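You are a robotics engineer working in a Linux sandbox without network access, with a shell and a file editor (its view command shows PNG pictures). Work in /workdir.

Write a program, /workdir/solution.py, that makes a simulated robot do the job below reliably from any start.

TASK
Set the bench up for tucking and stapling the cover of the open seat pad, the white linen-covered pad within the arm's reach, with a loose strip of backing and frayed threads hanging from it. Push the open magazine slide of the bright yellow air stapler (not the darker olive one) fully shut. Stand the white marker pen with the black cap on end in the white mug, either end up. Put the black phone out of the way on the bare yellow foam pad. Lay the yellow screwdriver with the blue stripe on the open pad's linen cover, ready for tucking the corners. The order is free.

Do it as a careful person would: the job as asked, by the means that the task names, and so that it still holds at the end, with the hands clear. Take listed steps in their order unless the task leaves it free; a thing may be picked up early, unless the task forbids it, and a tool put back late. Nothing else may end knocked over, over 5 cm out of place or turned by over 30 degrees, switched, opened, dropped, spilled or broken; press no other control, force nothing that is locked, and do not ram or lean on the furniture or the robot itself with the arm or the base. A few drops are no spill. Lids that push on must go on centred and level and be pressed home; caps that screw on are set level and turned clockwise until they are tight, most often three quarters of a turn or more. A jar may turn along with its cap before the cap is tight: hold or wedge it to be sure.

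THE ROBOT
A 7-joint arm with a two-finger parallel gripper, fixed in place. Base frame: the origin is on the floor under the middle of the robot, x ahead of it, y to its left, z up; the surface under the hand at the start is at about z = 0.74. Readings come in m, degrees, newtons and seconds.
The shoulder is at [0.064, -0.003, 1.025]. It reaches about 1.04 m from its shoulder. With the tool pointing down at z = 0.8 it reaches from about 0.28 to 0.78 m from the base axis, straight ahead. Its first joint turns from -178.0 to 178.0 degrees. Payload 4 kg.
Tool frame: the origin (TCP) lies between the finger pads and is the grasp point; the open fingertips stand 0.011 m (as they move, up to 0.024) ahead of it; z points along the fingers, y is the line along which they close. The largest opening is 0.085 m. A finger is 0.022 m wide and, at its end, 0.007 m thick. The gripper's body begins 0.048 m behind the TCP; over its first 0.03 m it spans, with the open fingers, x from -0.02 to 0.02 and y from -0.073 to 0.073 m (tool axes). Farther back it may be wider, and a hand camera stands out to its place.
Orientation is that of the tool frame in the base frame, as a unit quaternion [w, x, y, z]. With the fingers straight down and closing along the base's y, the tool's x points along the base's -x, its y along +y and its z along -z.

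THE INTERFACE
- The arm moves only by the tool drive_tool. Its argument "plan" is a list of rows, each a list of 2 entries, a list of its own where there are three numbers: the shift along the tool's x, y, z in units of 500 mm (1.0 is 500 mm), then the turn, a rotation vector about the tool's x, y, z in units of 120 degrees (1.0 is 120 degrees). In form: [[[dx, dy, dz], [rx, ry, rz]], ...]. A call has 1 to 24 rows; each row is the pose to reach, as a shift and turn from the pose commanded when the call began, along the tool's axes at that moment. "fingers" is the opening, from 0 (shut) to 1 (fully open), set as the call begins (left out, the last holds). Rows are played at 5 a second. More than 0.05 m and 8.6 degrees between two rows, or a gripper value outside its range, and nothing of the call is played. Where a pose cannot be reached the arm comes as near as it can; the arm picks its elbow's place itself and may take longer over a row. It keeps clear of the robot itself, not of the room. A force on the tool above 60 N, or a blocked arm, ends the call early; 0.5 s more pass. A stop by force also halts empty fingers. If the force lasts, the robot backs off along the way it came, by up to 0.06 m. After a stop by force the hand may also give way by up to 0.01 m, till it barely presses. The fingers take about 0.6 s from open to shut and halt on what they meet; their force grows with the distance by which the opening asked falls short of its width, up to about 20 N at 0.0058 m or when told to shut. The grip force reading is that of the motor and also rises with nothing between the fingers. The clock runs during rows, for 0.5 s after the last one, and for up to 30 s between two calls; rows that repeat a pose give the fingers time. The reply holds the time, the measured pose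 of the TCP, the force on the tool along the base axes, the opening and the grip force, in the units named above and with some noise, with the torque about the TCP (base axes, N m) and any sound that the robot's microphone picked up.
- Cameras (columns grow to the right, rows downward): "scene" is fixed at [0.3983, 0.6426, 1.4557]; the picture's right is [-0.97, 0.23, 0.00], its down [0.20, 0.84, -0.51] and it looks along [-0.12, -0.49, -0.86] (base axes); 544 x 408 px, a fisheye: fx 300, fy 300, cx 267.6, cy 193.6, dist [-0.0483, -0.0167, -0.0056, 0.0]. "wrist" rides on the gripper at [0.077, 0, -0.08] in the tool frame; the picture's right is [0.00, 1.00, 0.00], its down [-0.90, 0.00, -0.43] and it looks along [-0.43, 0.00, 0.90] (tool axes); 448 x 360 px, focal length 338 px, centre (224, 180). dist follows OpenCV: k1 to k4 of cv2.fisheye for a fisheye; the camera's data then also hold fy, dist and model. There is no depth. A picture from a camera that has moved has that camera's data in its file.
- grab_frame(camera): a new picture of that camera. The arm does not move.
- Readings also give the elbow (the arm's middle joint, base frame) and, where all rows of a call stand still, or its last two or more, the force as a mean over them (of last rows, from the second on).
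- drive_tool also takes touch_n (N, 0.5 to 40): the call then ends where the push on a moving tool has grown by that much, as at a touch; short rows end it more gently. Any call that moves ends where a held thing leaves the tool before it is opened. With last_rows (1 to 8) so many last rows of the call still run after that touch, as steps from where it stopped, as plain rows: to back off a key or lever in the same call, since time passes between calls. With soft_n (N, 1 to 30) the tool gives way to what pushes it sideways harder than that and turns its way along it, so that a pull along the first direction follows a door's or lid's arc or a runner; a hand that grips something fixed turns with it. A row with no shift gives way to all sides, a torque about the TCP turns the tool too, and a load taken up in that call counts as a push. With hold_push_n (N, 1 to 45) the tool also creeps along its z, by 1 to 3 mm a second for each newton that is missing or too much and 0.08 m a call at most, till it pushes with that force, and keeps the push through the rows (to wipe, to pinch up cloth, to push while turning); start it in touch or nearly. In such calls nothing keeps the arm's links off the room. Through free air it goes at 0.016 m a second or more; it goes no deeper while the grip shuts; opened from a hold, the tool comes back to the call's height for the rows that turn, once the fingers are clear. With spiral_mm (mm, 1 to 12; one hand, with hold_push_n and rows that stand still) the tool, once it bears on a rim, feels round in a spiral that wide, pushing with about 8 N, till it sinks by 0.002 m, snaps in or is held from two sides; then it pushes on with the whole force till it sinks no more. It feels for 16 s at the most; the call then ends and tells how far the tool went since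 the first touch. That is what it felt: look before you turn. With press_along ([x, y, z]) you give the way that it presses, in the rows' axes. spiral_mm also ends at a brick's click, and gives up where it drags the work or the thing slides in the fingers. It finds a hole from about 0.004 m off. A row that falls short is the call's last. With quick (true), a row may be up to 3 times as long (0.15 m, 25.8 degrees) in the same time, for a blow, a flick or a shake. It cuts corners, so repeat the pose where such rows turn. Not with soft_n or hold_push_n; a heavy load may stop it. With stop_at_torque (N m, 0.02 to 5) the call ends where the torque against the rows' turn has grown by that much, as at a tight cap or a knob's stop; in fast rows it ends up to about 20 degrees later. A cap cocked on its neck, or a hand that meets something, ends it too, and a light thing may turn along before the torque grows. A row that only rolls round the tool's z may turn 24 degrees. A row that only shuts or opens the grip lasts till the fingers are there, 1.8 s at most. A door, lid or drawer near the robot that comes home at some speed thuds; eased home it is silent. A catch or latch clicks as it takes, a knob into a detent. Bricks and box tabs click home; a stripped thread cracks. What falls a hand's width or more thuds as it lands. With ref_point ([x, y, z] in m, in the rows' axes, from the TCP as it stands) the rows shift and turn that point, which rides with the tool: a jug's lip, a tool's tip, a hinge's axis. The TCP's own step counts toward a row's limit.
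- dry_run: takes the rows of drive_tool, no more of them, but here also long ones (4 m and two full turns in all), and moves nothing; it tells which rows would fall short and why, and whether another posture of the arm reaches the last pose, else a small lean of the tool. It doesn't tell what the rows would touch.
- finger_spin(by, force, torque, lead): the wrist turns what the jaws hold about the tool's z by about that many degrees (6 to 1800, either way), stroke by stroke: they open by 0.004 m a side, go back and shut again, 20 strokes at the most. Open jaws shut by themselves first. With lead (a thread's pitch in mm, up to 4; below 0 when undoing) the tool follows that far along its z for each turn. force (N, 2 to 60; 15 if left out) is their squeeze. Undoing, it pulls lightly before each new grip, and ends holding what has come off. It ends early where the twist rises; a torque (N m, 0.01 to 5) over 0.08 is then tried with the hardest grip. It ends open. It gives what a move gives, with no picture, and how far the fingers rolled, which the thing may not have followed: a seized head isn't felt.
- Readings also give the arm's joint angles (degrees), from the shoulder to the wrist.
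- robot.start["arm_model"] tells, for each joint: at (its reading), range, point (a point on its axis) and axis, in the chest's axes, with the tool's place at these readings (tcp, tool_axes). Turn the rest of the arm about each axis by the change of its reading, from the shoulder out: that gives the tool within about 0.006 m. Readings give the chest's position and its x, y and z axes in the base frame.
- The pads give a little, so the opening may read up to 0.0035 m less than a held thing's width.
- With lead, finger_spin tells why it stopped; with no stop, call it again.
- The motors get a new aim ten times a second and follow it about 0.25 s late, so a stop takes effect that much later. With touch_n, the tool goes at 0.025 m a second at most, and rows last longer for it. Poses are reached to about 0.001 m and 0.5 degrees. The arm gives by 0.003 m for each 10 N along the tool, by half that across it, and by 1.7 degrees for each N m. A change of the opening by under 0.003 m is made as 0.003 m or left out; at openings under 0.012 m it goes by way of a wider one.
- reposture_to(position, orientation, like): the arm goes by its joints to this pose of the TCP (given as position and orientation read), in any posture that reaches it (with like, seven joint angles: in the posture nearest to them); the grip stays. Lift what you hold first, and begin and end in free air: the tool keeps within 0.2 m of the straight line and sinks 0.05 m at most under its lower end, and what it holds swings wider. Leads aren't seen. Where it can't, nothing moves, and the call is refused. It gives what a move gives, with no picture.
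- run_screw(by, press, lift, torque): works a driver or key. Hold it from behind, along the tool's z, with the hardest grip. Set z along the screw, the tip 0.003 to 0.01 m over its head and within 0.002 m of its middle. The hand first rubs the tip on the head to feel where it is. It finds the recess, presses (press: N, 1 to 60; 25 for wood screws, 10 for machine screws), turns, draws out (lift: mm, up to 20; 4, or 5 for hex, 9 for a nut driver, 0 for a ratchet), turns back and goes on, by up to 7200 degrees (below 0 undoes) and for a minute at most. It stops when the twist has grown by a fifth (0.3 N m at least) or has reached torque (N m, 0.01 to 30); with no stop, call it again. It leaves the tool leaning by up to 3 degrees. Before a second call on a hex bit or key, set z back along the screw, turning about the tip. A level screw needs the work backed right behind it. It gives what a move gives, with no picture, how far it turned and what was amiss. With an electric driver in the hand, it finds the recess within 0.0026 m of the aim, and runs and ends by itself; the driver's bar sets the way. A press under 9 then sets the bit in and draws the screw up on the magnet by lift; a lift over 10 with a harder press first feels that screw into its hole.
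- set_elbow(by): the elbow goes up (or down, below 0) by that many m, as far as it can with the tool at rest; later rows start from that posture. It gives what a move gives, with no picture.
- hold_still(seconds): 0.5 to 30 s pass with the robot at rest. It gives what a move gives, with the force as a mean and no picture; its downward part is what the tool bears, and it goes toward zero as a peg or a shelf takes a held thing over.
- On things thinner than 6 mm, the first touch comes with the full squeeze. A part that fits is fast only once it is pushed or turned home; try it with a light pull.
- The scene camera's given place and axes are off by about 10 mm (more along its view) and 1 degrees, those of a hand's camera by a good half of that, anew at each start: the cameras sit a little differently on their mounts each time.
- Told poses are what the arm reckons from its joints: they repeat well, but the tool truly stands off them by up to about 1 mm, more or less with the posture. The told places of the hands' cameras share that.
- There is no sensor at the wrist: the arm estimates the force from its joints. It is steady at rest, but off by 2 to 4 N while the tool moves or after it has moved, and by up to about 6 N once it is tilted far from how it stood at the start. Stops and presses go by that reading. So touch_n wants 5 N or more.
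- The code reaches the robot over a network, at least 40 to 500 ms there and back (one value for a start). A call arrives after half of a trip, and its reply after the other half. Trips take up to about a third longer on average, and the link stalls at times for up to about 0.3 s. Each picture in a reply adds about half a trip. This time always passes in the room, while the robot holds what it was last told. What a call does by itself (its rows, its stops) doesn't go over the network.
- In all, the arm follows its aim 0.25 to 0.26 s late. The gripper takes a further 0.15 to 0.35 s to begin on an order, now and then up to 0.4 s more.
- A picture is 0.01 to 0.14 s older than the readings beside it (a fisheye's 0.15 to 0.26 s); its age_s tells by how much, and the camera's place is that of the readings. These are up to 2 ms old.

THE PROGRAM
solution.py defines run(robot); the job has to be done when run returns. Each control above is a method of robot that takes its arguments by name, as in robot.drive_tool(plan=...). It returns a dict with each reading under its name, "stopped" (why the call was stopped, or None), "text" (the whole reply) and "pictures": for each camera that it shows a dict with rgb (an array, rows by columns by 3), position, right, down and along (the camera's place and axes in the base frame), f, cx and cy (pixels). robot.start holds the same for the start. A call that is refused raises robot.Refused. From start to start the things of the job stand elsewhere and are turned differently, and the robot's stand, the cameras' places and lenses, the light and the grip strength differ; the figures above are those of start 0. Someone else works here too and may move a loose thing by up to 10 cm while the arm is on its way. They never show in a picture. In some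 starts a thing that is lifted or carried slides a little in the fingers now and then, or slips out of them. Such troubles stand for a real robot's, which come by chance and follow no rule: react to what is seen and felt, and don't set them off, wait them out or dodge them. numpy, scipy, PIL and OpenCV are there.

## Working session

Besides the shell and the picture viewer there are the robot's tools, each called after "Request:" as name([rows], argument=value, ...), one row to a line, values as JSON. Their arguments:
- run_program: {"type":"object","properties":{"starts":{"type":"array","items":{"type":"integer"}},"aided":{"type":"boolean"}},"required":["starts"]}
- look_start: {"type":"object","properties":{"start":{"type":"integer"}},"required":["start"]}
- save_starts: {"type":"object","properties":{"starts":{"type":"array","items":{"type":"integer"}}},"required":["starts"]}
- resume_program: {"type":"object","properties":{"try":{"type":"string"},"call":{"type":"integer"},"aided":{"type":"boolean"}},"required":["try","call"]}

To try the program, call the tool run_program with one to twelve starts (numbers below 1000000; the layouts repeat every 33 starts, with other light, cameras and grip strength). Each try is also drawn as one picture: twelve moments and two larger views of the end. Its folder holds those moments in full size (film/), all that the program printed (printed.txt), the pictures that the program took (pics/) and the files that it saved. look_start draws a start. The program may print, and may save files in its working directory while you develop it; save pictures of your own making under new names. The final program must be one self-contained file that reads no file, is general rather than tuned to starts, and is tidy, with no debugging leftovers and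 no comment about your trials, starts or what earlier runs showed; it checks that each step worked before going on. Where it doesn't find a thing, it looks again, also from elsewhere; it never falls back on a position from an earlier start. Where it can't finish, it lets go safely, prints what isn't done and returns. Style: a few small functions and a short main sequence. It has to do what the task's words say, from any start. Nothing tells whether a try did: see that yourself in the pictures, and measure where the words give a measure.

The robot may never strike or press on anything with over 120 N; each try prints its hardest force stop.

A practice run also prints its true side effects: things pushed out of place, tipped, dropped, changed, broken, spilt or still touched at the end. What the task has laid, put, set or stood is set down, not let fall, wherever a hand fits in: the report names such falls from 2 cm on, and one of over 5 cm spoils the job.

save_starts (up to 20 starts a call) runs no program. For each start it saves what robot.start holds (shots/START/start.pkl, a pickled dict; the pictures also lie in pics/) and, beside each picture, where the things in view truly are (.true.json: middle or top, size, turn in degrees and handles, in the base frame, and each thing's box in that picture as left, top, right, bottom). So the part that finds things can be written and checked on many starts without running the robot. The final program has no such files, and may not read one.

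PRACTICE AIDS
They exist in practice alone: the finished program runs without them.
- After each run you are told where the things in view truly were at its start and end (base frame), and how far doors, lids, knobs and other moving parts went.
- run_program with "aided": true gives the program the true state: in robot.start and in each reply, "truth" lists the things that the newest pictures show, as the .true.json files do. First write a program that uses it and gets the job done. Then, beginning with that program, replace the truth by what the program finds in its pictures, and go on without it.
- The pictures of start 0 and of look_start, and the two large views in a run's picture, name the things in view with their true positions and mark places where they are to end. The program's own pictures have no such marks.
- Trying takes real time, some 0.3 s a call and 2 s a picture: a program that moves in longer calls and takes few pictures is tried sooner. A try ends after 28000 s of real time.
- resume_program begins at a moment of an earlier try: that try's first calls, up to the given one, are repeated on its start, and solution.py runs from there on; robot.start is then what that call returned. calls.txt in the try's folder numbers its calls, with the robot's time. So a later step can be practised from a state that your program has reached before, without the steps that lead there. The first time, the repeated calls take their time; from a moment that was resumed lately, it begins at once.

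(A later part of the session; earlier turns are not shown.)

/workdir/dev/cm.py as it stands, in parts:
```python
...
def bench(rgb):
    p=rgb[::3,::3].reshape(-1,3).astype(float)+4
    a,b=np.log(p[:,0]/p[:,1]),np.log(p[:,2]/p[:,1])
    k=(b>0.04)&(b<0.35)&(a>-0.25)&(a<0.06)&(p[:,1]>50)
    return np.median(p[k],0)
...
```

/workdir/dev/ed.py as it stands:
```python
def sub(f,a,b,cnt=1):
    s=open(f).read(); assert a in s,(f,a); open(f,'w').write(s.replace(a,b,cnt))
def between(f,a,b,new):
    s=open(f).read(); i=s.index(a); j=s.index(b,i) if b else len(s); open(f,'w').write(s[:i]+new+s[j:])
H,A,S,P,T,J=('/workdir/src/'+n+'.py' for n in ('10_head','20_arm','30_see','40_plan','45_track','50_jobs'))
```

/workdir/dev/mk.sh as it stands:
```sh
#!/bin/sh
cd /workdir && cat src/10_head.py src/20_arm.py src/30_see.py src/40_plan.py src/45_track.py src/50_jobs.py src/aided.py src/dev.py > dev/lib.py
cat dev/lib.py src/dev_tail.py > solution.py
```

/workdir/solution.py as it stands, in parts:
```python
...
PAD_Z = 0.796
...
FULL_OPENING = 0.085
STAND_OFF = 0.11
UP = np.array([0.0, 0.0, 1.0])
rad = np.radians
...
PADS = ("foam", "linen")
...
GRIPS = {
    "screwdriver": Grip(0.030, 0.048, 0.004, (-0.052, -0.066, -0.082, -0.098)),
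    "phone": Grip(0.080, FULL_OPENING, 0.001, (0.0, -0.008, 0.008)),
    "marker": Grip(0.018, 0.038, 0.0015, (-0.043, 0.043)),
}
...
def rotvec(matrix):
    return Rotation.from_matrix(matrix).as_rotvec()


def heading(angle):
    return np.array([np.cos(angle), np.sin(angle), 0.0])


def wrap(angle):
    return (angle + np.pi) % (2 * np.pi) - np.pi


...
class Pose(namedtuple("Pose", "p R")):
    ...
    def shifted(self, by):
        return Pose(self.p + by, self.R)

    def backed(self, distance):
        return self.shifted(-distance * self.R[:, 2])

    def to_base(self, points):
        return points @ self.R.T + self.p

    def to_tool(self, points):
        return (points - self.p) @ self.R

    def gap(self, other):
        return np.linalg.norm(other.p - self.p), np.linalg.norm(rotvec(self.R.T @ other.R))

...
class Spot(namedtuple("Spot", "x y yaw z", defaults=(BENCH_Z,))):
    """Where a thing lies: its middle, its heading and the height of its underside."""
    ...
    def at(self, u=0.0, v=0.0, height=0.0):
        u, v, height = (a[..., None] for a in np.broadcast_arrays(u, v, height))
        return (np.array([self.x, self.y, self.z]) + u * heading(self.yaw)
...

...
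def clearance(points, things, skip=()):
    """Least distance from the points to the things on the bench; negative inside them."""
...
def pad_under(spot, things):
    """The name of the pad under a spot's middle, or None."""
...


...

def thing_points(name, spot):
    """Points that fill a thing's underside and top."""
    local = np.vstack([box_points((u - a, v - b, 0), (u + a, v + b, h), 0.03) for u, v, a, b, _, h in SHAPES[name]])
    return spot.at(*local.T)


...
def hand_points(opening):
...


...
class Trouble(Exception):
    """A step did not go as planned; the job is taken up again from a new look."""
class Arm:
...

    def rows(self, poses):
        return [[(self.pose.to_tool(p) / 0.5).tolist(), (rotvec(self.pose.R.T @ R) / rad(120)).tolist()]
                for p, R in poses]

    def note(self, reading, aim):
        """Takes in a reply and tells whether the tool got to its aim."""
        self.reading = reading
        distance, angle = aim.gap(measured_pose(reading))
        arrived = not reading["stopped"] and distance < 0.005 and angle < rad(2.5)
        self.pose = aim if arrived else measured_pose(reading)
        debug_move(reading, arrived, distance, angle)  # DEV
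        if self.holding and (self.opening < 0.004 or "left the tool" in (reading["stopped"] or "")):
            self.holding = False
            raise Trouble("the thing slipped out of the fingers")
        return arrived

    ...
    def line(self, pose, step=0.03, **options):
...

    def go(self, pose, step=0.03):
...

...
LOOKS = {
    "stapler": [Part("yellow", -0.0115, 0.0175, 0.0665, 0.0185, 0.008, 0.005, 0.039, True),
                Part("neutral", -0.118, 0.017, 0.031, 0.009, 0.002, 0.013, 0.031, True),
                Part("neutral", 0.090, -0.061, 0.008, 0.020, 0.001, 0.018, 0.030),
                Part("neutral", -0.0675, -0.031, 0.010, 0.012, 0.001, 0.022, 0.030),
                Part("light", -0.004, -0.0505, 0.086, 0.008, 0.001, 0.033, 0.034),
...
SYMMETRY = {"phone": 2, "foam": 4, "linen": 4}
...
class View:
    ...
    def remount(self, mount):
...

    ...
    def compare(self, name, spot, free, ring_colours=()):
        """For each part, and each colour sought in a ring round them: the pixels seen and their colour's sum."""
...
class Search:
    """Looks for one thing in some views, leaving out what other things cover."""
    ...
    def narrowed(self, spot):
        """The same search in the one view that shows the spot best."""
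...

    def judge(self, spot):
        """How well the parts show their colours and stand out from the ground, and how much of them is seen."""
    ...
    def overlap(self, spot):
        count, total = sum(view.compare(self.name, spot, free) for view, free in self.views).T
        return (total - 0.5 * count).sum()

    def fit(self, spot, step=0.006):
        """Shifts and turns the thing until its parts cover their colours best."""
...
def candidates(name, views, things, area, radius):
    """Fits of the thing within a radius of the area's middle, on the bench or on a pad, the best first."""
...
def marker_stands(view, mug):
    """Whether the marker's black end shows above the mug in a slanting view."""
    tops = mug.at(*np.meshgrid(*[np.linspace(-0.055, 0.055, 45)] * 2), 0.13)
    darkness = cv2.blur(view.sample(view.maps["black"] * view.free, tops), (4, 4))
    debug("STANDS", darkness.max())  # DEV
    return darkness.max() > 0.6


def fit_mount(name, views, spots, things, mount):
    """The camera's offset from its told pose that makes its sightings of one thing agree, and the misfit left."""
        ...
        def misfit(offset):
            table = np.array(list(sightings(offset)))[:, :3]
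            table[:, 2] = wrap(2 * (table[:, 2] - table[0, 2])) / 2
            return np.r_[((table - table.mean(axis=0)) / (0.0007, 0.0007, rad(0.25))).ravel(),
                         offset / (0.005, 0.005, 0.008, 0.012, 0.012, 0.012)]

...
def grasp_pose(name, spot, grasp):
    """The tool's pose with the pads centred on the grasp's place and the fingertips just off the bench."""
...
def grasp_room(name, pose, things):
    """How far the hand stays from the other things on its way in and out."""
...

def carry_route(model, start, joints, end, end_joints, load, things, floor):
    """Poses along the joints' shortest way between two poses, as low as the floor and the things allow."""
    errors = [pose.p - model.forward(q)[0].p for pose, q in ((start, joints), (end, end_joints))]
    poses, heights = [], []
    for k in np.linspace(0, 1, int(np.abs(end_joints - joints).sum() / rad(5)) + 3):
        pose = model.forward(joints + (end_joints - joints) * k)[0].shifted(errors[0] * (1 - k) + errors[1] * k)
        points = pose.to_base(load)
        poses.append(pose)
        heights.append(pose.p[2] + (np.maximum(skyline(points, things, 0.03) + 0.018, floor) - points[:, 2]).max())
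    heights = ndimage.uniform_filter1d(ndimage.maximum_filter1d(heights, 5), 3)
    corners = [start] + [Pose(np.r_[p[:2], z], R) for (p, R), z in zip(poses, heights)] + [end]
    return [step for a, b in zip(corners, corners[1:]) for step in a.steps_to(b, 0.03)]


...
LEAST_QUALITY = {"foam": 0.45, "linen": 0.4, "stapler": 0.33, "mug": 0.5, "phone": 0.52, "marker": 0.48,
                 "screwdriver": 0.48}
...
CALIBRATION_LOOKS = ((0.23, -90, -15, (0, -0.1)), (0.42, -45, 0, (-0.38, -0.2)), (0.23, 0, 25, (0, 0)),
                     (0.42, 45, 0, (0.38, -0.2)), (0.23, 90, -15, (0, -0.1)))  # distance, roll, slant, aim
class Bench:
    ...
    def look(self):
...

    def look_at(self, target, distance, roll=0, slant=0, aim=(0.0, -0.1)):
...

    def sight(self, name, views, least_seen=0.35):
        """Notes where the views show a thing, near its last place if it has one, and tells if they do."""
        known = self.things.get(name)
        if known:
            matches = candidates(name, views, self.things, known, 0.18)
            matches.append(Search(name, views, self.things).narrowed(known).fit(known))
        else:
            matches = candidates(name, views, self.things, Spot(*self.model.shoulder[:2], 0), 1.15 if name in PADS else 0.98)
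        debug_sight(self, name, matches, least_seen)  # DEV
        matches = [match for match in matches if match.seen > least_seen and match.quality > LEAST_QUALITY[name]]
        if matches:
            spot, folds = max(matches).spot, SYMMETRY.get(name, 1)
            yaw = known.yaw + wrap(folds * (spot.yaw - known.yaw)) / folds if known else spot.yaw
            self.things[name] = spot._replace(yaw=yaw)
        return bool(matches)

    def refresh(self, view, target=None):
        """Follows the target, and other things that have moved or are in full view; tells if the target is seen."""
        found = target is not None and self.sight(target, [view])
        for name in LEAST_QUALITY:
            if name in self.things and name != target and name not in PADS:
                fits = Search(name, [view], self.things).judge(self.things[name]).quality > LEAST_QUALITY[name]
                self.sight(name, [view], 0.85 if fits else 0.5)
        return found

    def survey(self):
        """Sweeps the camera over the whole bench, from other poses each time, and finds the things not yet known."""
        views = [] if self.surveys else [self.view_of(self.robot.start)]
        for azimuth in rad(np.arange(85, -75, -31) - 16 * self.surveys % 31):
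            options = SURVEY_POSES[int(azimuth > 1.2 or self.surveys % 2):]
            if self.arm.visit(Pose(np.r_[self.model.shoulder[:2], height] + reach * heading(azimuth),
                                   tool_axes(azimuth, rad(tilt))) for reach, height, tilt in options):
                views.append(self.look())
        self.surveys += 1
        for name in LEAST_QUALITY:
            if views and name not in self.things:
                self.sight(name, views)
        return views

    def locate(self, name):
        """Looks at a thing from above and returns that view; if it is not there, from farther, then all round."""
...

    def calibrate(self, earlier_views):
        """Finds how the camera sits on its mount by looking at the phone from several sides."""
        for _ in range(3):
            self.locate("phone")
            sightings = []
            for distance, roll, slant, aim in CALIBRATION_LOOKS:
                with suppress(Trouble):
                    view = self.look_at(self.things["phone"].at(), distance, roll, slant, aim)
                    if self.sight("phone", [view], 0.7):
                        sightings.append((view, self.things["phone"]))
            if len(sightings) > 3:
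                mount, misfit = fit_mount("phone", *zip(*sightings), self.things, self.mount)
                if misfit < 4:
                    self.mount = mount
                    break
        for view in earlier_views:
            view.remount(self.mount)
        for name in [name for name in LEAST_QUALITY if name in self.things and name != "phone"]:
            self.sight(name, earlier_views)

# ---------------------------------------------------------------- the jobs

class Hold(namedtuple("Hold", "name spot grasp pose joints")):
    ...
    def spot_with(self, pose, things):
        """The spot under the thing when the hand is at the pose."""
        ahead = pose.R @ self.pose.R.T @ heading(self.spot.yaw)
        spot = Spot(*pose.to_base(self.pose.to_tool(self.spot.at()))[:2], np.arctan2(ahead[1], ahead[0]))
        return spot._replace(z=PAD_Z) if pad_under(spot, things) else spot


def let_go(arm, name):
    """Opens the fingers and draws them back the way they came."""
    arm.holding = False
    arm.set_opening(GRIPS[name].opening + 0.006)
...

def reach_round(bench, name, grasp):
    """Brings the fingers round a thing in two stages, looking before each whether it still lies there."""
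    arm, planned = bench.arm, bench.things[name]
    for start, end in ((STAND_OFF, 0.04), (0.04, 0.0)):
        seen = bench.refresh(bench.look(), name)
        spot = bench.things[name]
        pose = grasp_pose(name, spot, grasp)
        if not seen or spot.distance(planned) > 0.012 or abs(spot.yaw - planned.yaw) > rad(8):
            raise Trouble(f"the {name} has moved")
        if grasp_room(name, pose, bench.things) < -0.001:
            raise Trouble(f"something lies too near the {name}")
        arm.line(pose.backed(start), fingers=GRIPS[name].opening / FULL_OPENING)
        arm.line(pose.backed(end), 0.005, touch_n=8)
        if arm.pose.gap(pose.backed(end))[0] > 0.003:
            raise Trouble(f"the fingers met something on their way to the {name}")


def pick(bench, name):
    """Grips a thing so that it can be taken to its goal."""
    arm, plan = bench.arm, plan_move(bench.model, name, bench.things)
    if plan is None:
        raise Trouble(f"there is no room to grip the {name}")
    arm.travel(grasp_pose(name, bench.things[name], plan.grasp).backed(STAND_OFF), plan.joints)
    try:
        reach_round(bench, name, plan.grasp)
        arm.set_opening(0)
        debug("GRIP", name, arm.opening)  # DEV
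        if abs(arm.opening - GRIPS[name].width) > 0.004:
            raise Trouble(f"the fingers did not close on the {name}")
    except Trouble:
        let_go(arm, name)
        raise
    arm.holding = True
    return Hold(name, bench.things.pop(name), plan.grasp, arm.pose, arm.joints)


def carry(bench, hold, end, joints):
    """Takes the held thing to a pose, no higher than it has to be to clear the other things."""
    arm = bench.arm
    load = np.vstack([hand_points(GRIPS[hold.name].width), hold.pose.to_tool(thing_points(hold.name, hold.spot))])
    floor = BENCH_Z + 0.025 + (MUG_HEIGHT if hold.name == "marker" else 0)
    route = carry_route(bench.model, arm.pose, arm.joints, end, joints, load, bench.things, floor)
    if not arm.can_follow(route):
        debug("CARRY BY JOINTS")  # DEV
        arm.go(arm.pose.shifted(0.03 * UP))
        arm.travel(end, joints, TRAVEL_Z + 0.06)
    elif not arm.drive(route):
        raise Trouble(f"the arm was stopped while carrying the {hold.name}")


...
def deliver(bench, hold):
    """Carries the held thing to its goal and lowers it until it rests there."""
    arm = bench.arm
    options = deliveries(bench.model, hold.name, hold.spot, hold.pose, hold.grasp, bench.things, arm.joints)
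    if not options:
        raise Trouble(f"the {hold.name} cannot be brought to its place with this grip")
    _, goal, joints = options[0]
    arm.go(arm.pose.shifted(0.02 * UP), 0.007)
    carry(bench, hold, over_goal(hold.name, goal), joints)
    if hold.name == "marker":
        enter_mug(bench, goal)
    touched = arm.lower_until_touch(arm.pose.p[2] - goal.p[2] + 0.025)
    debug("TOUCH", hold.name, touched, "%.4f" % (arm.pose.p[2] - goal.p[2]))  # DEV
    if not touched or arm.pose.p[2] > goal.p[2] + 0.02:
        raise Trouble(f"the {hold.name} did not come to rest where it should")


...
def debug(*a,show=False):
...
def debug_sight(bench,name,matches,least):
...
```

```bash
cd /workdir && python3 - <<'EOF'
import sys; sys.path.insert(0,'dev')
from ed import *
sub(S,'''        count, total = sum(view.compare(self.name, spot, free) for view, free in self.views).T
        return (total - 0.5 * count).sum()
''','''        """Grows as the parts cover their colours and the thing's main colour keeps out of the ring round them."""
        own = LOOKS[self.name][0].colour
        count, total = sum(view.compare(self.name, spot, free, (own,)) for view, free in self.views).T
        return (total - 0.5 * count)[:-1].sum() - 0.7 * total[-1]
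''')
sub(S,'rad(0.25)','rad(0.35)')
sub(S,'return darkness.max() > 0.6','return darkness.max() > 0.8')
between(A,'    def rows(self','    def note(','''    def rows(self, poses):
        """The poses as shifts and turns from the present one; the turns run on past half a circle."""
        rows, last = [], np.zeros(3)
        for p, R in poses:
            short = rotvec(self.pose.R.T @ R)
            long = short * (1 - 2 * np.pi / max(np.linalg.norm(short), 1e-9))
            last = short if np.linalg.norm(short - last) <= np.linalg.norm(long - last) + 1e-6 or not rows else long
            rows.append([(self.pose.to_tool(p) / 0.5).tolist(), (last / rad(120)).tolist()])
        return rows

''')
sub(A,'''            last = short if np.linalg.norm(short - last) <= np.linalg.norm(long - last) + 1e-6 or not rows else long
''','''            last = long if np.linalg.norm(short - last) > 1.3 * np.pi else short
''')
sub(H,'''def thing_points(name, spot):''','''def thing_points(name, spot, step=0.03):''')
sub(H,'(u + a, v + b, h), 0.03) for','(u + a, v + b, h), step) for')
sub(P,'def carry_route(','''def way_out(points, things):
    """The small sideways shift after which the points can be lifted without brushing anything."""
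    shifts = [size * heading(angle) for size in (0, 0.007, 0.014, 0.022) for angle in rad(np.arange(0, 360, 30))]
    return max(shifts, key=lambda shift: min(clearance(points + shift, things), 0.008) - 0.15 * np.linalg.norm(shift))


def carry_route(''')
between(T,'    def sight(','    def survey(','''    def sight(self, name, views, least_seen=0.35):
        """Notes where the views show a thing, near its last place if it has one, and tells if they do."""
        known, least = self.things.get(name), LEAST_QUALITY[name]
        if known:
            matches = candidates(name, views, self.things, known, 0.18)
            matches.append(Search(name, views, self.things).narrowed(known).fit(known))
        else:
            matches = candidates(name, views, self.things, Spot(*self.model.shoulder[:2], 0), 1.15 if name in PADS else 0.98)
        debug_sight(self, name, matches, least_seen)  # DEV
        best = max((match for match in matches if match.seen > 0.3), default=None)
        if best and known and best.spot.distance(known) < 0.015:
            least *= 0.75
        if best is None or best.seen < least_seen or best.quality < least:
            return False
        folds = SYMMETRY.get(name, 1)
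        yaw = known.yaw + wrap(folds * (best.spot.yaw - known.yaw)) / folds if known else best.spot.yaw
        self.things[name] = best.spot._replace(yaw=yaw)
        return True

    def refresh(self, view, target):
        """Follows the target, and other things that have moved or are in full view; tells if the target is seen."""
        found = self.sight(target, [view])
        for name in LEAST_QUALITY:
            if name in self.things and name != target and name not in PADS:
                fits = Search(name, [view], self.things).judge(self.things[name]).quality > LEAST_QUALITY[name]
                self.sight(name, [view], 0.85 if fits else 0.5)
        return found

    def still_there(self, name):
        """Looks from close by whether a thing lies at its spot, which is corrected sideways and in its heading."""
        view, before = self.look(), self.things[name]
        if not self.refresh(view, name):
            return False
        search, spot = Search(name, [view], self.things), self.things[name]
        level = Spot(*spot.at(spot.own(before.at())[0])[:2], spot.yaw, spot.z)
        if search.judge(level).quality < 0.85 * search.judge(spot).quality:
            return False
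        self.things[name] = level
        return level.distance(before) < 0.01 and abs(level.yaw - before.yaw) < rad(7)

''')
between(T,'    def calibrate(',None,'''    def calibrate(self, earlier_views):
        """Finds how the camera sits on its mount by looking at the phone from several sides."""
        least_misfit = 10
        for _ in range(3):
            self.locate("phone")
            sightings = []
            for distance, roll, slant, aim in CALIBRATION_LOOKS:
                with suppress(Trouble):
                    view = self.look_at(self.things["phone"].at(), distance, roll, slant, aim)
                    if self.sight("phone", [view], 0.7):
                        sightings.append((view, self.things["phone"]))
            if len(sightings) > 3:
                mount, misfit = fit_mount("phone", *zip(*sightings), self.things, self.mount)
                if misfit < least_misfit:
                    self.mount, least_misfit = mount, misfit
            if least_misfit < 4:
                break
        for view in earlier_views:
            view.remount(self.mount)
        for name in [name for name in self.things if name != "phone"]:
            self.sight(name, earlier_views)
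''')
between(J,'def reach_round','def pick','''def reach_round(bench, name, grasp):
    """Brings the fingers round a thing in two stages, looking before each whether it still lies there."""
    arm = bench.arm
    for start, end in ((STAND_OFF, 0.04), (0.04, 0.0)):
        if not bench.still_there(name):
            raise Trouble(f"the {name} has moved")
        pose = grasp_pose(name, bench.things[name], grasp)
        if grasp_room(name, pose, bench.things) < -0.001:
            raise Trouble(f"something lies too near the {name}")
        arm.line(pose.backed(start), fingers=GRIPS[name].opening / FULL_OPENING)
        arm.line(pose.backed(end), 0.005, touch_n=8)
        if arm.pose.gap(pose.backed(end))[0] > 0.003:
            raise Trouble(f"the fingers met something on their way to the {name}")


''')
sub(J,'''        return spot._replace(z=PAD_Z) if pad_under(spot, things) else spot
''','''        return spot._replace(z=PAD_Z) if pad_under(spot, things) else spot

    def load(self):
        """Points of the hand and the thing, in the tool's frame."""
        return np.vstack([hand_points(GRIPS[self.name].width), self.pose.to_tool(thing_points(self.name, self.spot, 0.01))])
''')
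sub(J,'''    load = np.vstack([hand_points(GRIPS[hold.name].width), hold.pose.to_tool(thing_points(hold.name, hold.spot))])
''','')
sub(J,'end, joints, load, bench.things','end, joints, hold.load(), bench.things')
sub(J,'''    arm.go(arm.pose.shifted(0.02 * UP), 0.007)
''','''    aside = way_out(arm.pose.shifted(0.012 * UP).to_base(hold.load()), bench.things)
    debug("ASIDE", hold.name, aside.round(3)) if aside.any() else None  # DEV
    arm.go(arm.pose.shifted(aside + 0.004 * UP), 0.005)
    arm.go(arm.pose.shifted(0.016 * UP), 0.007)
''')
EOF
dev/mk.sh; python3 -c "import ast;ast.parse(open('/workdir/solution.py').read())"
```

```text
(no output)
```

Request:
run_program(starts=[12,13,17,18,19,22,23,24], aided=true)

```text
start 12: the program ran to its end; ended at 544 s after 229 calls; force stops 0; side effects: none; picture: runs/017_start12/film.png
truly, at the start (base frame, m): yellow air stapler magazine slide middle [0.438, -0.068, 0.762], slid to 0.08 (shut 0.0, open 0.11); mobile phone middle [0.45, -0.212, 0.745], turned 81.0 degrees; foam of the bare seat pad top [0.98, -0.15, 0.796], turned -94.0 degrees; marker pen middle [0.48, -0.45, 0.749], turned -88.0 degrees; mug middle [0.619, -0.329, 0.787], turned 2.0 degrees; blue-striped screwdriver middle [0.788, 0.154, 0.755], turned -16.0 degrees; linen cover middle [0.517, 0.499, 0.778], its own corners [[0.19, 0.614, 0.743], [0.378, 0.223, 0.751], [0.798, 0.367, 0.742], [0.667, 0.769, 0.742]], 83% lying open; backing strip middle [0.288, 0.424, 0.718], its own corners [[0.207, 0.59, 0.681], [0.32, 0.242, 0.681], [0.368, 0.258, 0.753], [0.255, 0.606, 0.753]], 60% lying open; yellow air stapler hose coupler middle [0.419, 0.01, 0.762], turned -90.0 degrees
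truly, at the end (base frame, m): yellow air stapler magazine slide middle [0.518, -0.068, 0.762], slid to -0.0 (shut 0.0, open 0.11); mobile phone middle [0.934, -0.089, 0.801], turned -100.0 degrees; foam of the bare seat pad top [0.98, -0.15, 0.796], turned -94.0 degrees; marker pen middle [0.601, -0.329, 0.814], turned -86.0 degrees; mug middle [0.619, -0.329, 0.787], turned 2.0 degrees; blue-striped screwdriver middle [0.519, 0.515, 0.814], turned 24.0 degrees; linen cover middle [0.517, 0.499, 0.778], its own corners [[0.188, 0.615, 0.747], [0.378, 0.223, 0.75], [0.798, 0.367, 0.742], [0.667, 0.769, 0.742]], 83% lying open; yellow air stapler middle [0.545, -0.009, 0.762], turned -90.0 degrees; yellow air stapler hose coupler middle [0.419, 0.01, 0.762], turned -90.0 degrees
truly, parts that move: yellow air stapler magazine slide slides from 0 (shut) to 110 (open) mm: 80 at the start, -0 to 80 on the way, -0 at the end; yellow air stapler trigger turns from 0 (shut) to 14 (open) degrees: -0 at the start, -0 to -0 on the way, -0 at the end; olive air stapler magazine slide slides from 0 (shut) to 110 (open) mm: 0 at the start, 0 to 0 on the way, 0 at the end
TROUBLE phone the thing slipped out of the fingers
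Done: shut the stapler's magazine.
Done: lay the screwdriver on the linen pad.
Done: put the phone on the foam pad.
Done: stand the marker in the mug.

start 13: the program ran to its end; ended at 412 s after 204 calls; force stops 0; side effects: none; picture: runs/017_start13/film.png
truly, at the start (base frame, m): yellow air stapler magazine slide middle [0.438, -0.018, 0.762], slid to 0.08 (shut 0.0, open 0.11); mobile phone middle [0.482, -0.15, 0.745], turned 80.0 degrees; foam of the bare seat pad top [0.98, -0.1, 0.796], turned -94.0 degrees; marker pen middle [0.478, -0.37, 0.749], turned -25.0 degrees; mug middle [0.589, -0.255, 0.787], turned 180.0 degrees; blue-striped screwdriver middle [0.48, 0.185, 0.755], turned 165.0 degrees; linen cover middle [0.517, 0.549, 0.778], its own corners [[0.19, 0.664, 0.743], [0.378, 0.273, 0.751], [0.798, 0.417, 0.742], [0.667, 0.819, 0.742]], 83% lying open
truly, at the end (base frame, m): yellow air stapler magazine slide middle [0.518, -0.018, 0.762], slid to -0.0 (shut 0.0, open 0.11); mobile phone middle [0.907, -0.074, 0.801], turned -99.0 degrees; foam of the bare seat pad top [0.98, -0.1, 0.796], turned -94.0 degrees; marker pen middle [0.608, -0.253, 0.814], turned -81.0 degrees; mug middle [0.589, -0.255, 0.787], turned 180.0 degrees; blue-striped screwdriver middle [0.411, 0.509, 0.811], turned -76.0 degrees; linen cover middle [0.517, 0.549, 0.778], its own corners [[0.191, 0.664, 0.742], [0.378, 0.273, 0.75], [0.798, 0.417, 0.742], [0.667, 0.819, 0.742]], 83% lying open; yellow air stapler middle [0.545, 0.041, 0.762], turned -90.0 degrees; yellow air stapler hose coupler middle [0.419, 0.06, 0.762], turned -90.0 degrees
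truly, parts that move: yellow air stapler magazine slide slides from 0 (shut) to 110 (open) mm: 80 at the start, -0 to 80 on the way, -0 at the end; yellow air stapler trigger turns from 0 (shut) to 14 (open) degrees: -0 at the start, -0 to -0 on the way, -0 at the end; olive air stapler magazine slide slides from 0 (shut) to 110 (open) mm: 0 at the start, 0 to 0 on the way, 0 at the end
Done: shut the stapler's magazine.
Done: lay the screwdriver on the linen pad.
Done: put the phone on the foam pad.
Done: stand the marker in the mug.

start 17: the program ran to its end; ended at 505 s after 217 calls; force stops 0; side effects: none; picture: runs/017_start17/film.png
truly, at the start (base frame, m): yellow air stapler magazine slide middle [0.488, -0.068, 0.762], slid to 0.08 (shut 0.0, open 0.11); mobile phone middle [0.592, -0.221, 0.745], turned 66.0 degrees; foam of the bare seat pad top [1.03, -0.15, 0.796], turned -94.0 degrees; marker pen middle [0.598, -0.392, 0.749], turned -30.0 degrees; mug middle [0.604, -0.519, 0.787], turned 80.0 degrees; blue-striped screwdriver middle [0.865, 0.138, 0.755], turned -3.0 degrees; linen cover middle [0.567, 0.499, 0.778], its own corners [[0.24, 0.614, 0.743], [0.428, 0.223, 0.751], [0.848, 0.367, 0.742], [0.717, 0.77, 0.742]], 83% lying open
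truly, at the end (base frame, m): yellow air stapler magazine slide middle [0.568, -0.068, 0.762], slid to -0.0 (shut 0.0, open 0.11); mobile phone middle [0.924, -0.074, 0.801], turned 82.0 degrees; foam of the bare seat pad top [1.03, -0.15, 0.796], turned -94.0 degrees; marker pen middle [0.603, -0.533, 0.814], turned -89.0 degrees; mug middle [0.604, -0.519, 0.787], turned 80.0 degrees; blue-striped screwdriver middle [0.581, 0.478, 0.813], turned 36.0 degrees; linen cover middle [0.567, 0.499, 0.778], its own corners [[0.238, 0.615, 0.747], [0.428, 0.223, 0.751], [0.848, 0.367, 0.742], [0.717, 0.77, 0.742]], 83% lying open
truly, parts that move: yellow air stapler magazine slide slides from 0 (shut) to 110 (open) mm: 80 at the start, -0 to 80 on the way, -0 at the end; yellow air stapler trigger turns from 0 (shut) to 14 (open) degrees: -0 at the start, -0 to -0 on the way, -0 at the end; olive air stapler magazine slide slides from 0 (shut) to 110 (open) mm: 0 at the start, 0 to 0 on the way, 0 at the end
TROUBLE phone the phone has moved
Done: shut the stapler's magazine.
Done: lay the screwdriver on the linen pad.
Done: put the phone on the foam pad.
Done: stand the marker in the mug.

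start 18: the program ran to its end; ended at 420 s after 201 calls; force stops 0; side effects: none; picture: runs/017_start18/film.png
truly, at the start (base frame, m): yellow air stapler magazine slide middle [0.322, 0.297, 0.762], slid to 0.08 (shut 0.0, open 0.11); mobile phone middle [0.467, 0.219, 0.745], turned 146.0 degrees; foam of the bare seat pad top [0.763, 0.623, 0.796], turned -49.0 degrees; marker pen middle [0.693, -0.017, 0.749], turned -16.0 degrees; mug middle [0.743, 0.125, 0.787], turned -115.0 degrees; blue-striped screwdriver middle [0.42, 0.528, 0.755], turned -45.0 degrees; linen cover middle [-0.023, 0.754, 0.778], its own corners [[-0.336, 0.604, 0.743], [0.074, 0.461, 0.751], [0.269, 0.859, 0.742], [-0.108, 1.051, 0.742]], 83% lying open; yellow air stapler hose coupler middle [0.254, 0.339, 0.762], turned -45.0 degrees; yellow air stapler trigger middle [0.39, 0.42, 0.762], turned to -0.0 degrees (shut 0.0, open 14.0); yellow air stapler middle [0.356, 0.415, 0.762], turned -45.0 degrees
truly, at the end (base frame, m): yellow air stapler magazine slide middle [0.379, 0.353, 0.762], slid to -0.0 (shut 0.0, open 0.11); mobile phone middle [0.726, 0.548, 0.801], turned -54.0 degrees; foam of the bare seat pad top [0.763, 0.623, 0.796], turned -49.0 degrees; marker pen middle [0.751, 0.145, 0.814], turned 40.0 degrees; mug middle [0.743, 0.125, 0.787], turned -115.0 degrees; blue-striped screwdriver middle [0.081, 0.718, 0.811], turned 65.0 degrees; linen cover middle [-0.023, 0.754, 0.778], its own corners [[-0.337, 0.603, 0.748], [0.074, 0.461, 0.751], [0.269, 0.859, 0.742], [-0.108, 1.051, 0.742]], 83% lying open; yellow air stapler middle [0.356, 0.415, 0.762], turned -45.0 degrees; yellow air stapler hose coupler middle [0.254, 0.339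, 0.762], turned -45.0 degrees
truly, parts that move: yellow air stapler magazine slide slides from 0 (shut) to 110 (open) mm: 80 at the start, -0 to 80 on the way, -0 at the end; yellow air stapler trigger turns from 0 (shut) to 14 (open) degrees: -0 at the start, -0 to -0 on the way, -0 at the end
Done: shut the stapler's magazine.
Done: lay the screwdriver on the linen pad.
Done: put the phone on the foam pad.
Done: stand the marker in the mug.

start 19: the program ran to its end; ended at 396 s after 199 calls; force stops 0; side effects: none; picture: runs/017_start19/film.png
truly, at the start (base frame, m): yellow air stapler magazine slide middle [0.488, 0.032, 0.762], slid to 0.08 (shut 0.0, open 0.11); mobile phone middle [0.555, -0.132, 0.745], turned 78.0 degrees; foam of the bare seat pad top [1.03, -0.05, 0.796], turned -94.0 degrees; marker pen middle [0.52, -0.22, 0.749], turned 0.0 degrees; mug middle [0.542, -0.341, 0.787], turned -65.0 degrees; blue-striped screwdriver middle [0.736, 0.16, 0.755], turned -92.0 degrees; linen cover middle [0.567, 0.599, 0.778], its own corners [[0.24, 0.714, 0.743], [0.428, 0.323, 0.751], [0.848, 0.467, 0.742], [0.717, 0.87, 0.742]], 83% lying open; yellow air stapler hose coupler middle [0.469, 0.11, 0.762], turned -90.0 degrees; yellow air stapler trigger middle [0.623, 0.07, 0.762], turned to -0.0 degrees (shut 0.0, open 14.0); yellow air stapler middle [0.595, 0.092, 0.762], turned -90.0 degrees; loose thread middle [0.717, -0.026, 0.741]
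truly, at the end (base frame, m): yellow air stapler magazine slide middle [0.568, 0.032, 0.762], slid to -0.0 (shut 0.0, open 0.11); mobile phone middle [0.945, -0.06, 0.801], turned 88.0 degrees; foam of the bare seat pad top [1.03, -0.05, 0.796], turned -94.0 degrees; marker pen middle [0.535, -0.323, 0.814], turned -98.0 degrees; mug middle [0.542, -0.341, 0.787], turned -65.0 degrees; blue-striped screwdriver middle [0.464, 0.564, 0.811], turned -72.0 degrees; linen cover middle [0.567, 0.599, 0.778], its own corners [[0.238, 0.715, 0.747], [0.428, 0.323, 0.75], [0.848, 0.467, 0.742], [0.717, 0.87, 0.742]], 83% lying open; yellow air stapler trigger middle [0.623, 0.07, 0.762], turned to -0.0 degrees (shut 0.0, open 14.0); yellow air stapler hose coupler middle [0.469, 0.11, 0.762], turned -90.0 degrees; yellow air stapler middle [0.595, 0.091, 0.762], turned -90.0 degrees
truly, parts that move: yellow air stapler magazine slide slides from 0 (shut) to 110 (open) mm: 80 at the start, -0 to 80 on the way, -0 at the end; yellow air stapler trigger turns from 0 (shut) to 14 (open) degrees: -0 at the start, -0 to -0 on the way, -0 at the end; olive air stapler magazine slide slides from 0 (shut) to 110 (open) mm: 0 at the start, 0 to 0 on the way, 0 at the end
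Done: shut the stapler's magazine.
Done: lay the screwdriver on the linen pad.
Done: put the phone on the foam pad.
Done: stand the marker in the mug.

start 22: the program ran to its end; ended at 403 s after 198 calls; force stops 0; side effects: none; picture: runs/017_start22/film.png
truly, at the start (base frame, m): yellow air stapler magazine slide middle [0.488, -0.018, 0.762], slid to 0.08 (shut 0.0, open 0.11); mobile phone middle [0.517, -0.147, 0.745], turned 104.0 degrees; foam of the bare seat pad top [1.03, -0.1, 0.796], turned -94.0 degrees; marker pen middle [0.602, -0.264, 0.749], turned 30.0 degrees; mug middle [0.619, -0.401, 0.787], turned -83.0 degrees; blue-striped screwdriver middle [0.828, 0.208, 0.755], turned 0.0 degrees; linen cover middle [0.567, 0.549, 0.778], its own corners [[0.24, 0.664, 0.743], [0.428, 0.273, 0.751], [0.848, 0.417, 0.742], [0.717, 0.819, 0.742]], 83% lying open; yellow air stapler hose coupler middle [0.469, 0.06, 0.762], turned -90.0 degrees; yellow air stapler trigger middle [0.623, 0.02, 0.762], turned to -0.0 degrees (shut 0.0, open 14.0); yellow air stapler middle [0.595, 0.041, 0.762], turned -90.0 degrees; loose thread middle [0.717, -0.076, 0.741]
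truly, at the end (base frame, m): yellow air stapler magazine slide middle [0.568, -0.018, 0.762], slid to -0.0 (shut 0.0, open 0.11); mobile phone middle [0.921, -0.074, 0.801], turned -97.0 degrees; foam of the bare seat pad top [1.03, -0.1, 0.796], turned -94.0 degrees; marker pen middle [0.613, -0.381, 0.814], turned 3.0 degrees; mug middle [0.619, -0.401, 0.787], turned -83.0 degrees; blue-striped screwdriver middle [0.591, 0.52, 0.813], turned 30.0 degrees; linen cover middle [0.567, 0.549, 0.778], its own corners [[0.238, 0.665, 0.747], [0.428, 0.273, 0.751], [0.848, 0.417, 0.742], [0.717, 0.819, 0.742]], 83% lying open; yellow air stapler middle [0.595, 0.041, 0.762], turned -90.0 degrees; yellow air stapler hose coupler middle [0.469, 0.06, 0.762], turned -90.0 degrees
truly, parts that move: yellow air stapler magazine slide slides from 0 (shut) to 110 (open) mm: 80 at the start, -0 to 80 on the way, -0 at the end; yellow air stapler trigger turns from 0 (shut) to 14 (open) degrees: -0 at the start, -0 to -0 on the way, -0 at the end; olive air stapler magazine slide slides from 0 (shut) to 110 (open) mm: 0 at the start, 0 to 0 on the way, 0 at the end; olive air stapler trigger turns from 0 (shut) to 14 (open) degrees: -0 at the start, -0 to -0 on the way, -0 at the end
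Done: shut the stapler's magazine.
Done: lay the screwdriver on the linen pad.
Done: put the phone on the foam pad.
Done: stand the marker in the mug.

start 23: the program ran to its end; ended at 439 s after 198 calls; force stops 0; side effects: none; picture: runs/017_start23/film.png
truly, at the start (base frame, m): yellow air stapler magazine slide middle [0.488, -0.068, 0.762], slid to 0.08 (shut 0.0, open 0.11); mobile phone middle [0.643, -0.224, 0.745], turned 95.0 degrees; foam of the bare seat pad top [1.03, -0.15, 0.796], turned -94.0 degrees; marker pen middle [0.519, -0.48, 0.749], turned -155.0 degrees; mug middle [0.674, -0.511, 0.787], turned -48.0 degrees; blue-striped screwdriver middle [0.536, 0.146, 0.755], turned 177.0 degrees; linen cover middle [0.567, 0.499, 0.778], its own corners [[0.24, 0.614, 0.743], [0.428, 0.223, 0.751], [0.848, 0.367, 0.742], [0.717, 0.769, 0.742]], 83% lying open; yellow air stapler hose coupler middle [0.469, 0.01, 0.762], turned -90.0 degrees; yellow air stapler trigger middle [0.623, -0.03, 0.762], turned to -0.0 degrees (shut 0.0, open 14.0)
truly, at the end (base frame, m): yellow air stapler magazine slide middle [0.568, -0.068, 0.762], slid to -0.0 (shut 0.0, open 0.11); mobile phone middle [0.973, -0.079, 0.801], turned 84.0 degrees; foam of the bare seat pad top [1.03, -0.15, 0.796], turned -94.0 degrees; marker pen middle [0.66, -0.498, 0.814], turned -80.0 degrees; mug middle [0.674, -0.511, 0.787], turned -48.0 degrees; blue-striped screwdriver middle [0.47, 0.462, 0.811], turned -74.0 degrees; linen cover middle [0.567, 0.499, 0.778], its own corners [[0.238, 0.615, 0.747], [0.428, 0.223, 0.75], [0.848, 0.367, 0.742], [0.717, 0.769, 0.742]], 83% lying open
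truly, parts that move: yellow air stapler magazine slide slides from 0 (shut) to 110 (open) mm: 80 at the start, -0 to 80 on the way, -0 at the end; yellow air stapler trigger turns from 0 (shut) to 14 (open) degrees: -0 at the start, -0 to -0 on the way, -0 at the end; olive air stapler magazine slide slides from 0 (shut) to 110 (open) mm: 0 at the start, 0 to 0 on the way, 0 at the end
Done: shut the stapler's magazine.
Done: lay the screwdriver on the linen pad.
Done: put the phone on the foam pad.
Done: stand the marker in the mug.

start 24: the program ran to its end; ended at 424 s after 223 calls; force stops 0; side effects: none; picture: runs/017_start24/film.png
truly, at the start (base frame, m): yellow air stapler magazine slide middle [0.393, 0.297, 0.762], slid to 0.08 (shut 0.0, open 0.11); mobile phone middle [0.537, 0.24, 0.745], turned -45.0 degrees; foam of the bare seat pad top [0.834, 0.622, 0.796], turned -49.0 degrees; marker pen middle [0.663, 0.189, 0.749], turned -39.0 degrees; mug middle [0.603, 0.089, 0.787], turned -157.0 degrees; blue-striped screwdriver middle [0.499, 0.558, 0.755], turned -49.0 degrees; linen cover middle [0.049, 0.754, 0.778], its own corners [[-0.265, 0.604, 0.743], [0.145, 0.461, 0.751], [0.34, 0.859, 0.742], [-0.037, 1.051, 0.742]], 83% lying open; yellow air stapler hose coupler middle [0.325, 0.339, 0.762], turned -45.0 degrees
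truly, at the end (base frame, m): yellow air stapler magazine slide middle [0.45, 0.353, 0.762], slid to -0.0 (shut 0.0, open 0.11); mobile phone middle [0.742, 0.599, 0.801], turned -46.0 degrees; foam of the bare seat pad top [0.834, 0.622, 0.796], turned -49.0 degrees; marker pen middle [0.618, 0.099, 0.814], turned -65.0 degrees; mug middle [0.603, 0.089, 0.787], turned -157.0 degrees; blue-striped screwdriver middle [0.142, 0.723, 0.812], turned 51.0 degrees; linen cover middle [0.048, 0.754, 0.778], its own corners [[-0.267, 0.603, 0.748], [0.145, 0.461, 0.751], [0.34, 0.859, 0.742], [-0.037, 1.051, 0.742]], 83% lying open; yellow air stapler hose coupler middle [0.325, 0.339, 0.762], turned -45.0 degrees; yellow air stapler trigger middle [0.461, 0.42, 0.762], turned to -0.0 degrees (shut 0.0, open 14.0); yellow air stapler middle [0.426, 0.414, 0.762], turned -45.0 degrees
truly, parts that move: yellow air stapler magazine slide slides from 0 (shut) to 110 (open) mm: 80 at the start, -0 to 80 on the way, -0 at the end; yellow air stapler trigger turns from 0 (shut) to 14 (open) degrees: -0 at the start, -0 to -0 on the way, -0 at the end; olive air stapler magazine slide slides from 0 (shut) to 110 (open) mm: 0 at the start, 0 to 0 on the way, 0 at the end
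TROUBLE phone the phone has moved
Done: shut the stapler's magazine.
Done: lay the screwdriver on the linen pad.
Done: put the phone on the foam pad.
Done: stand the marker in the mug.
```

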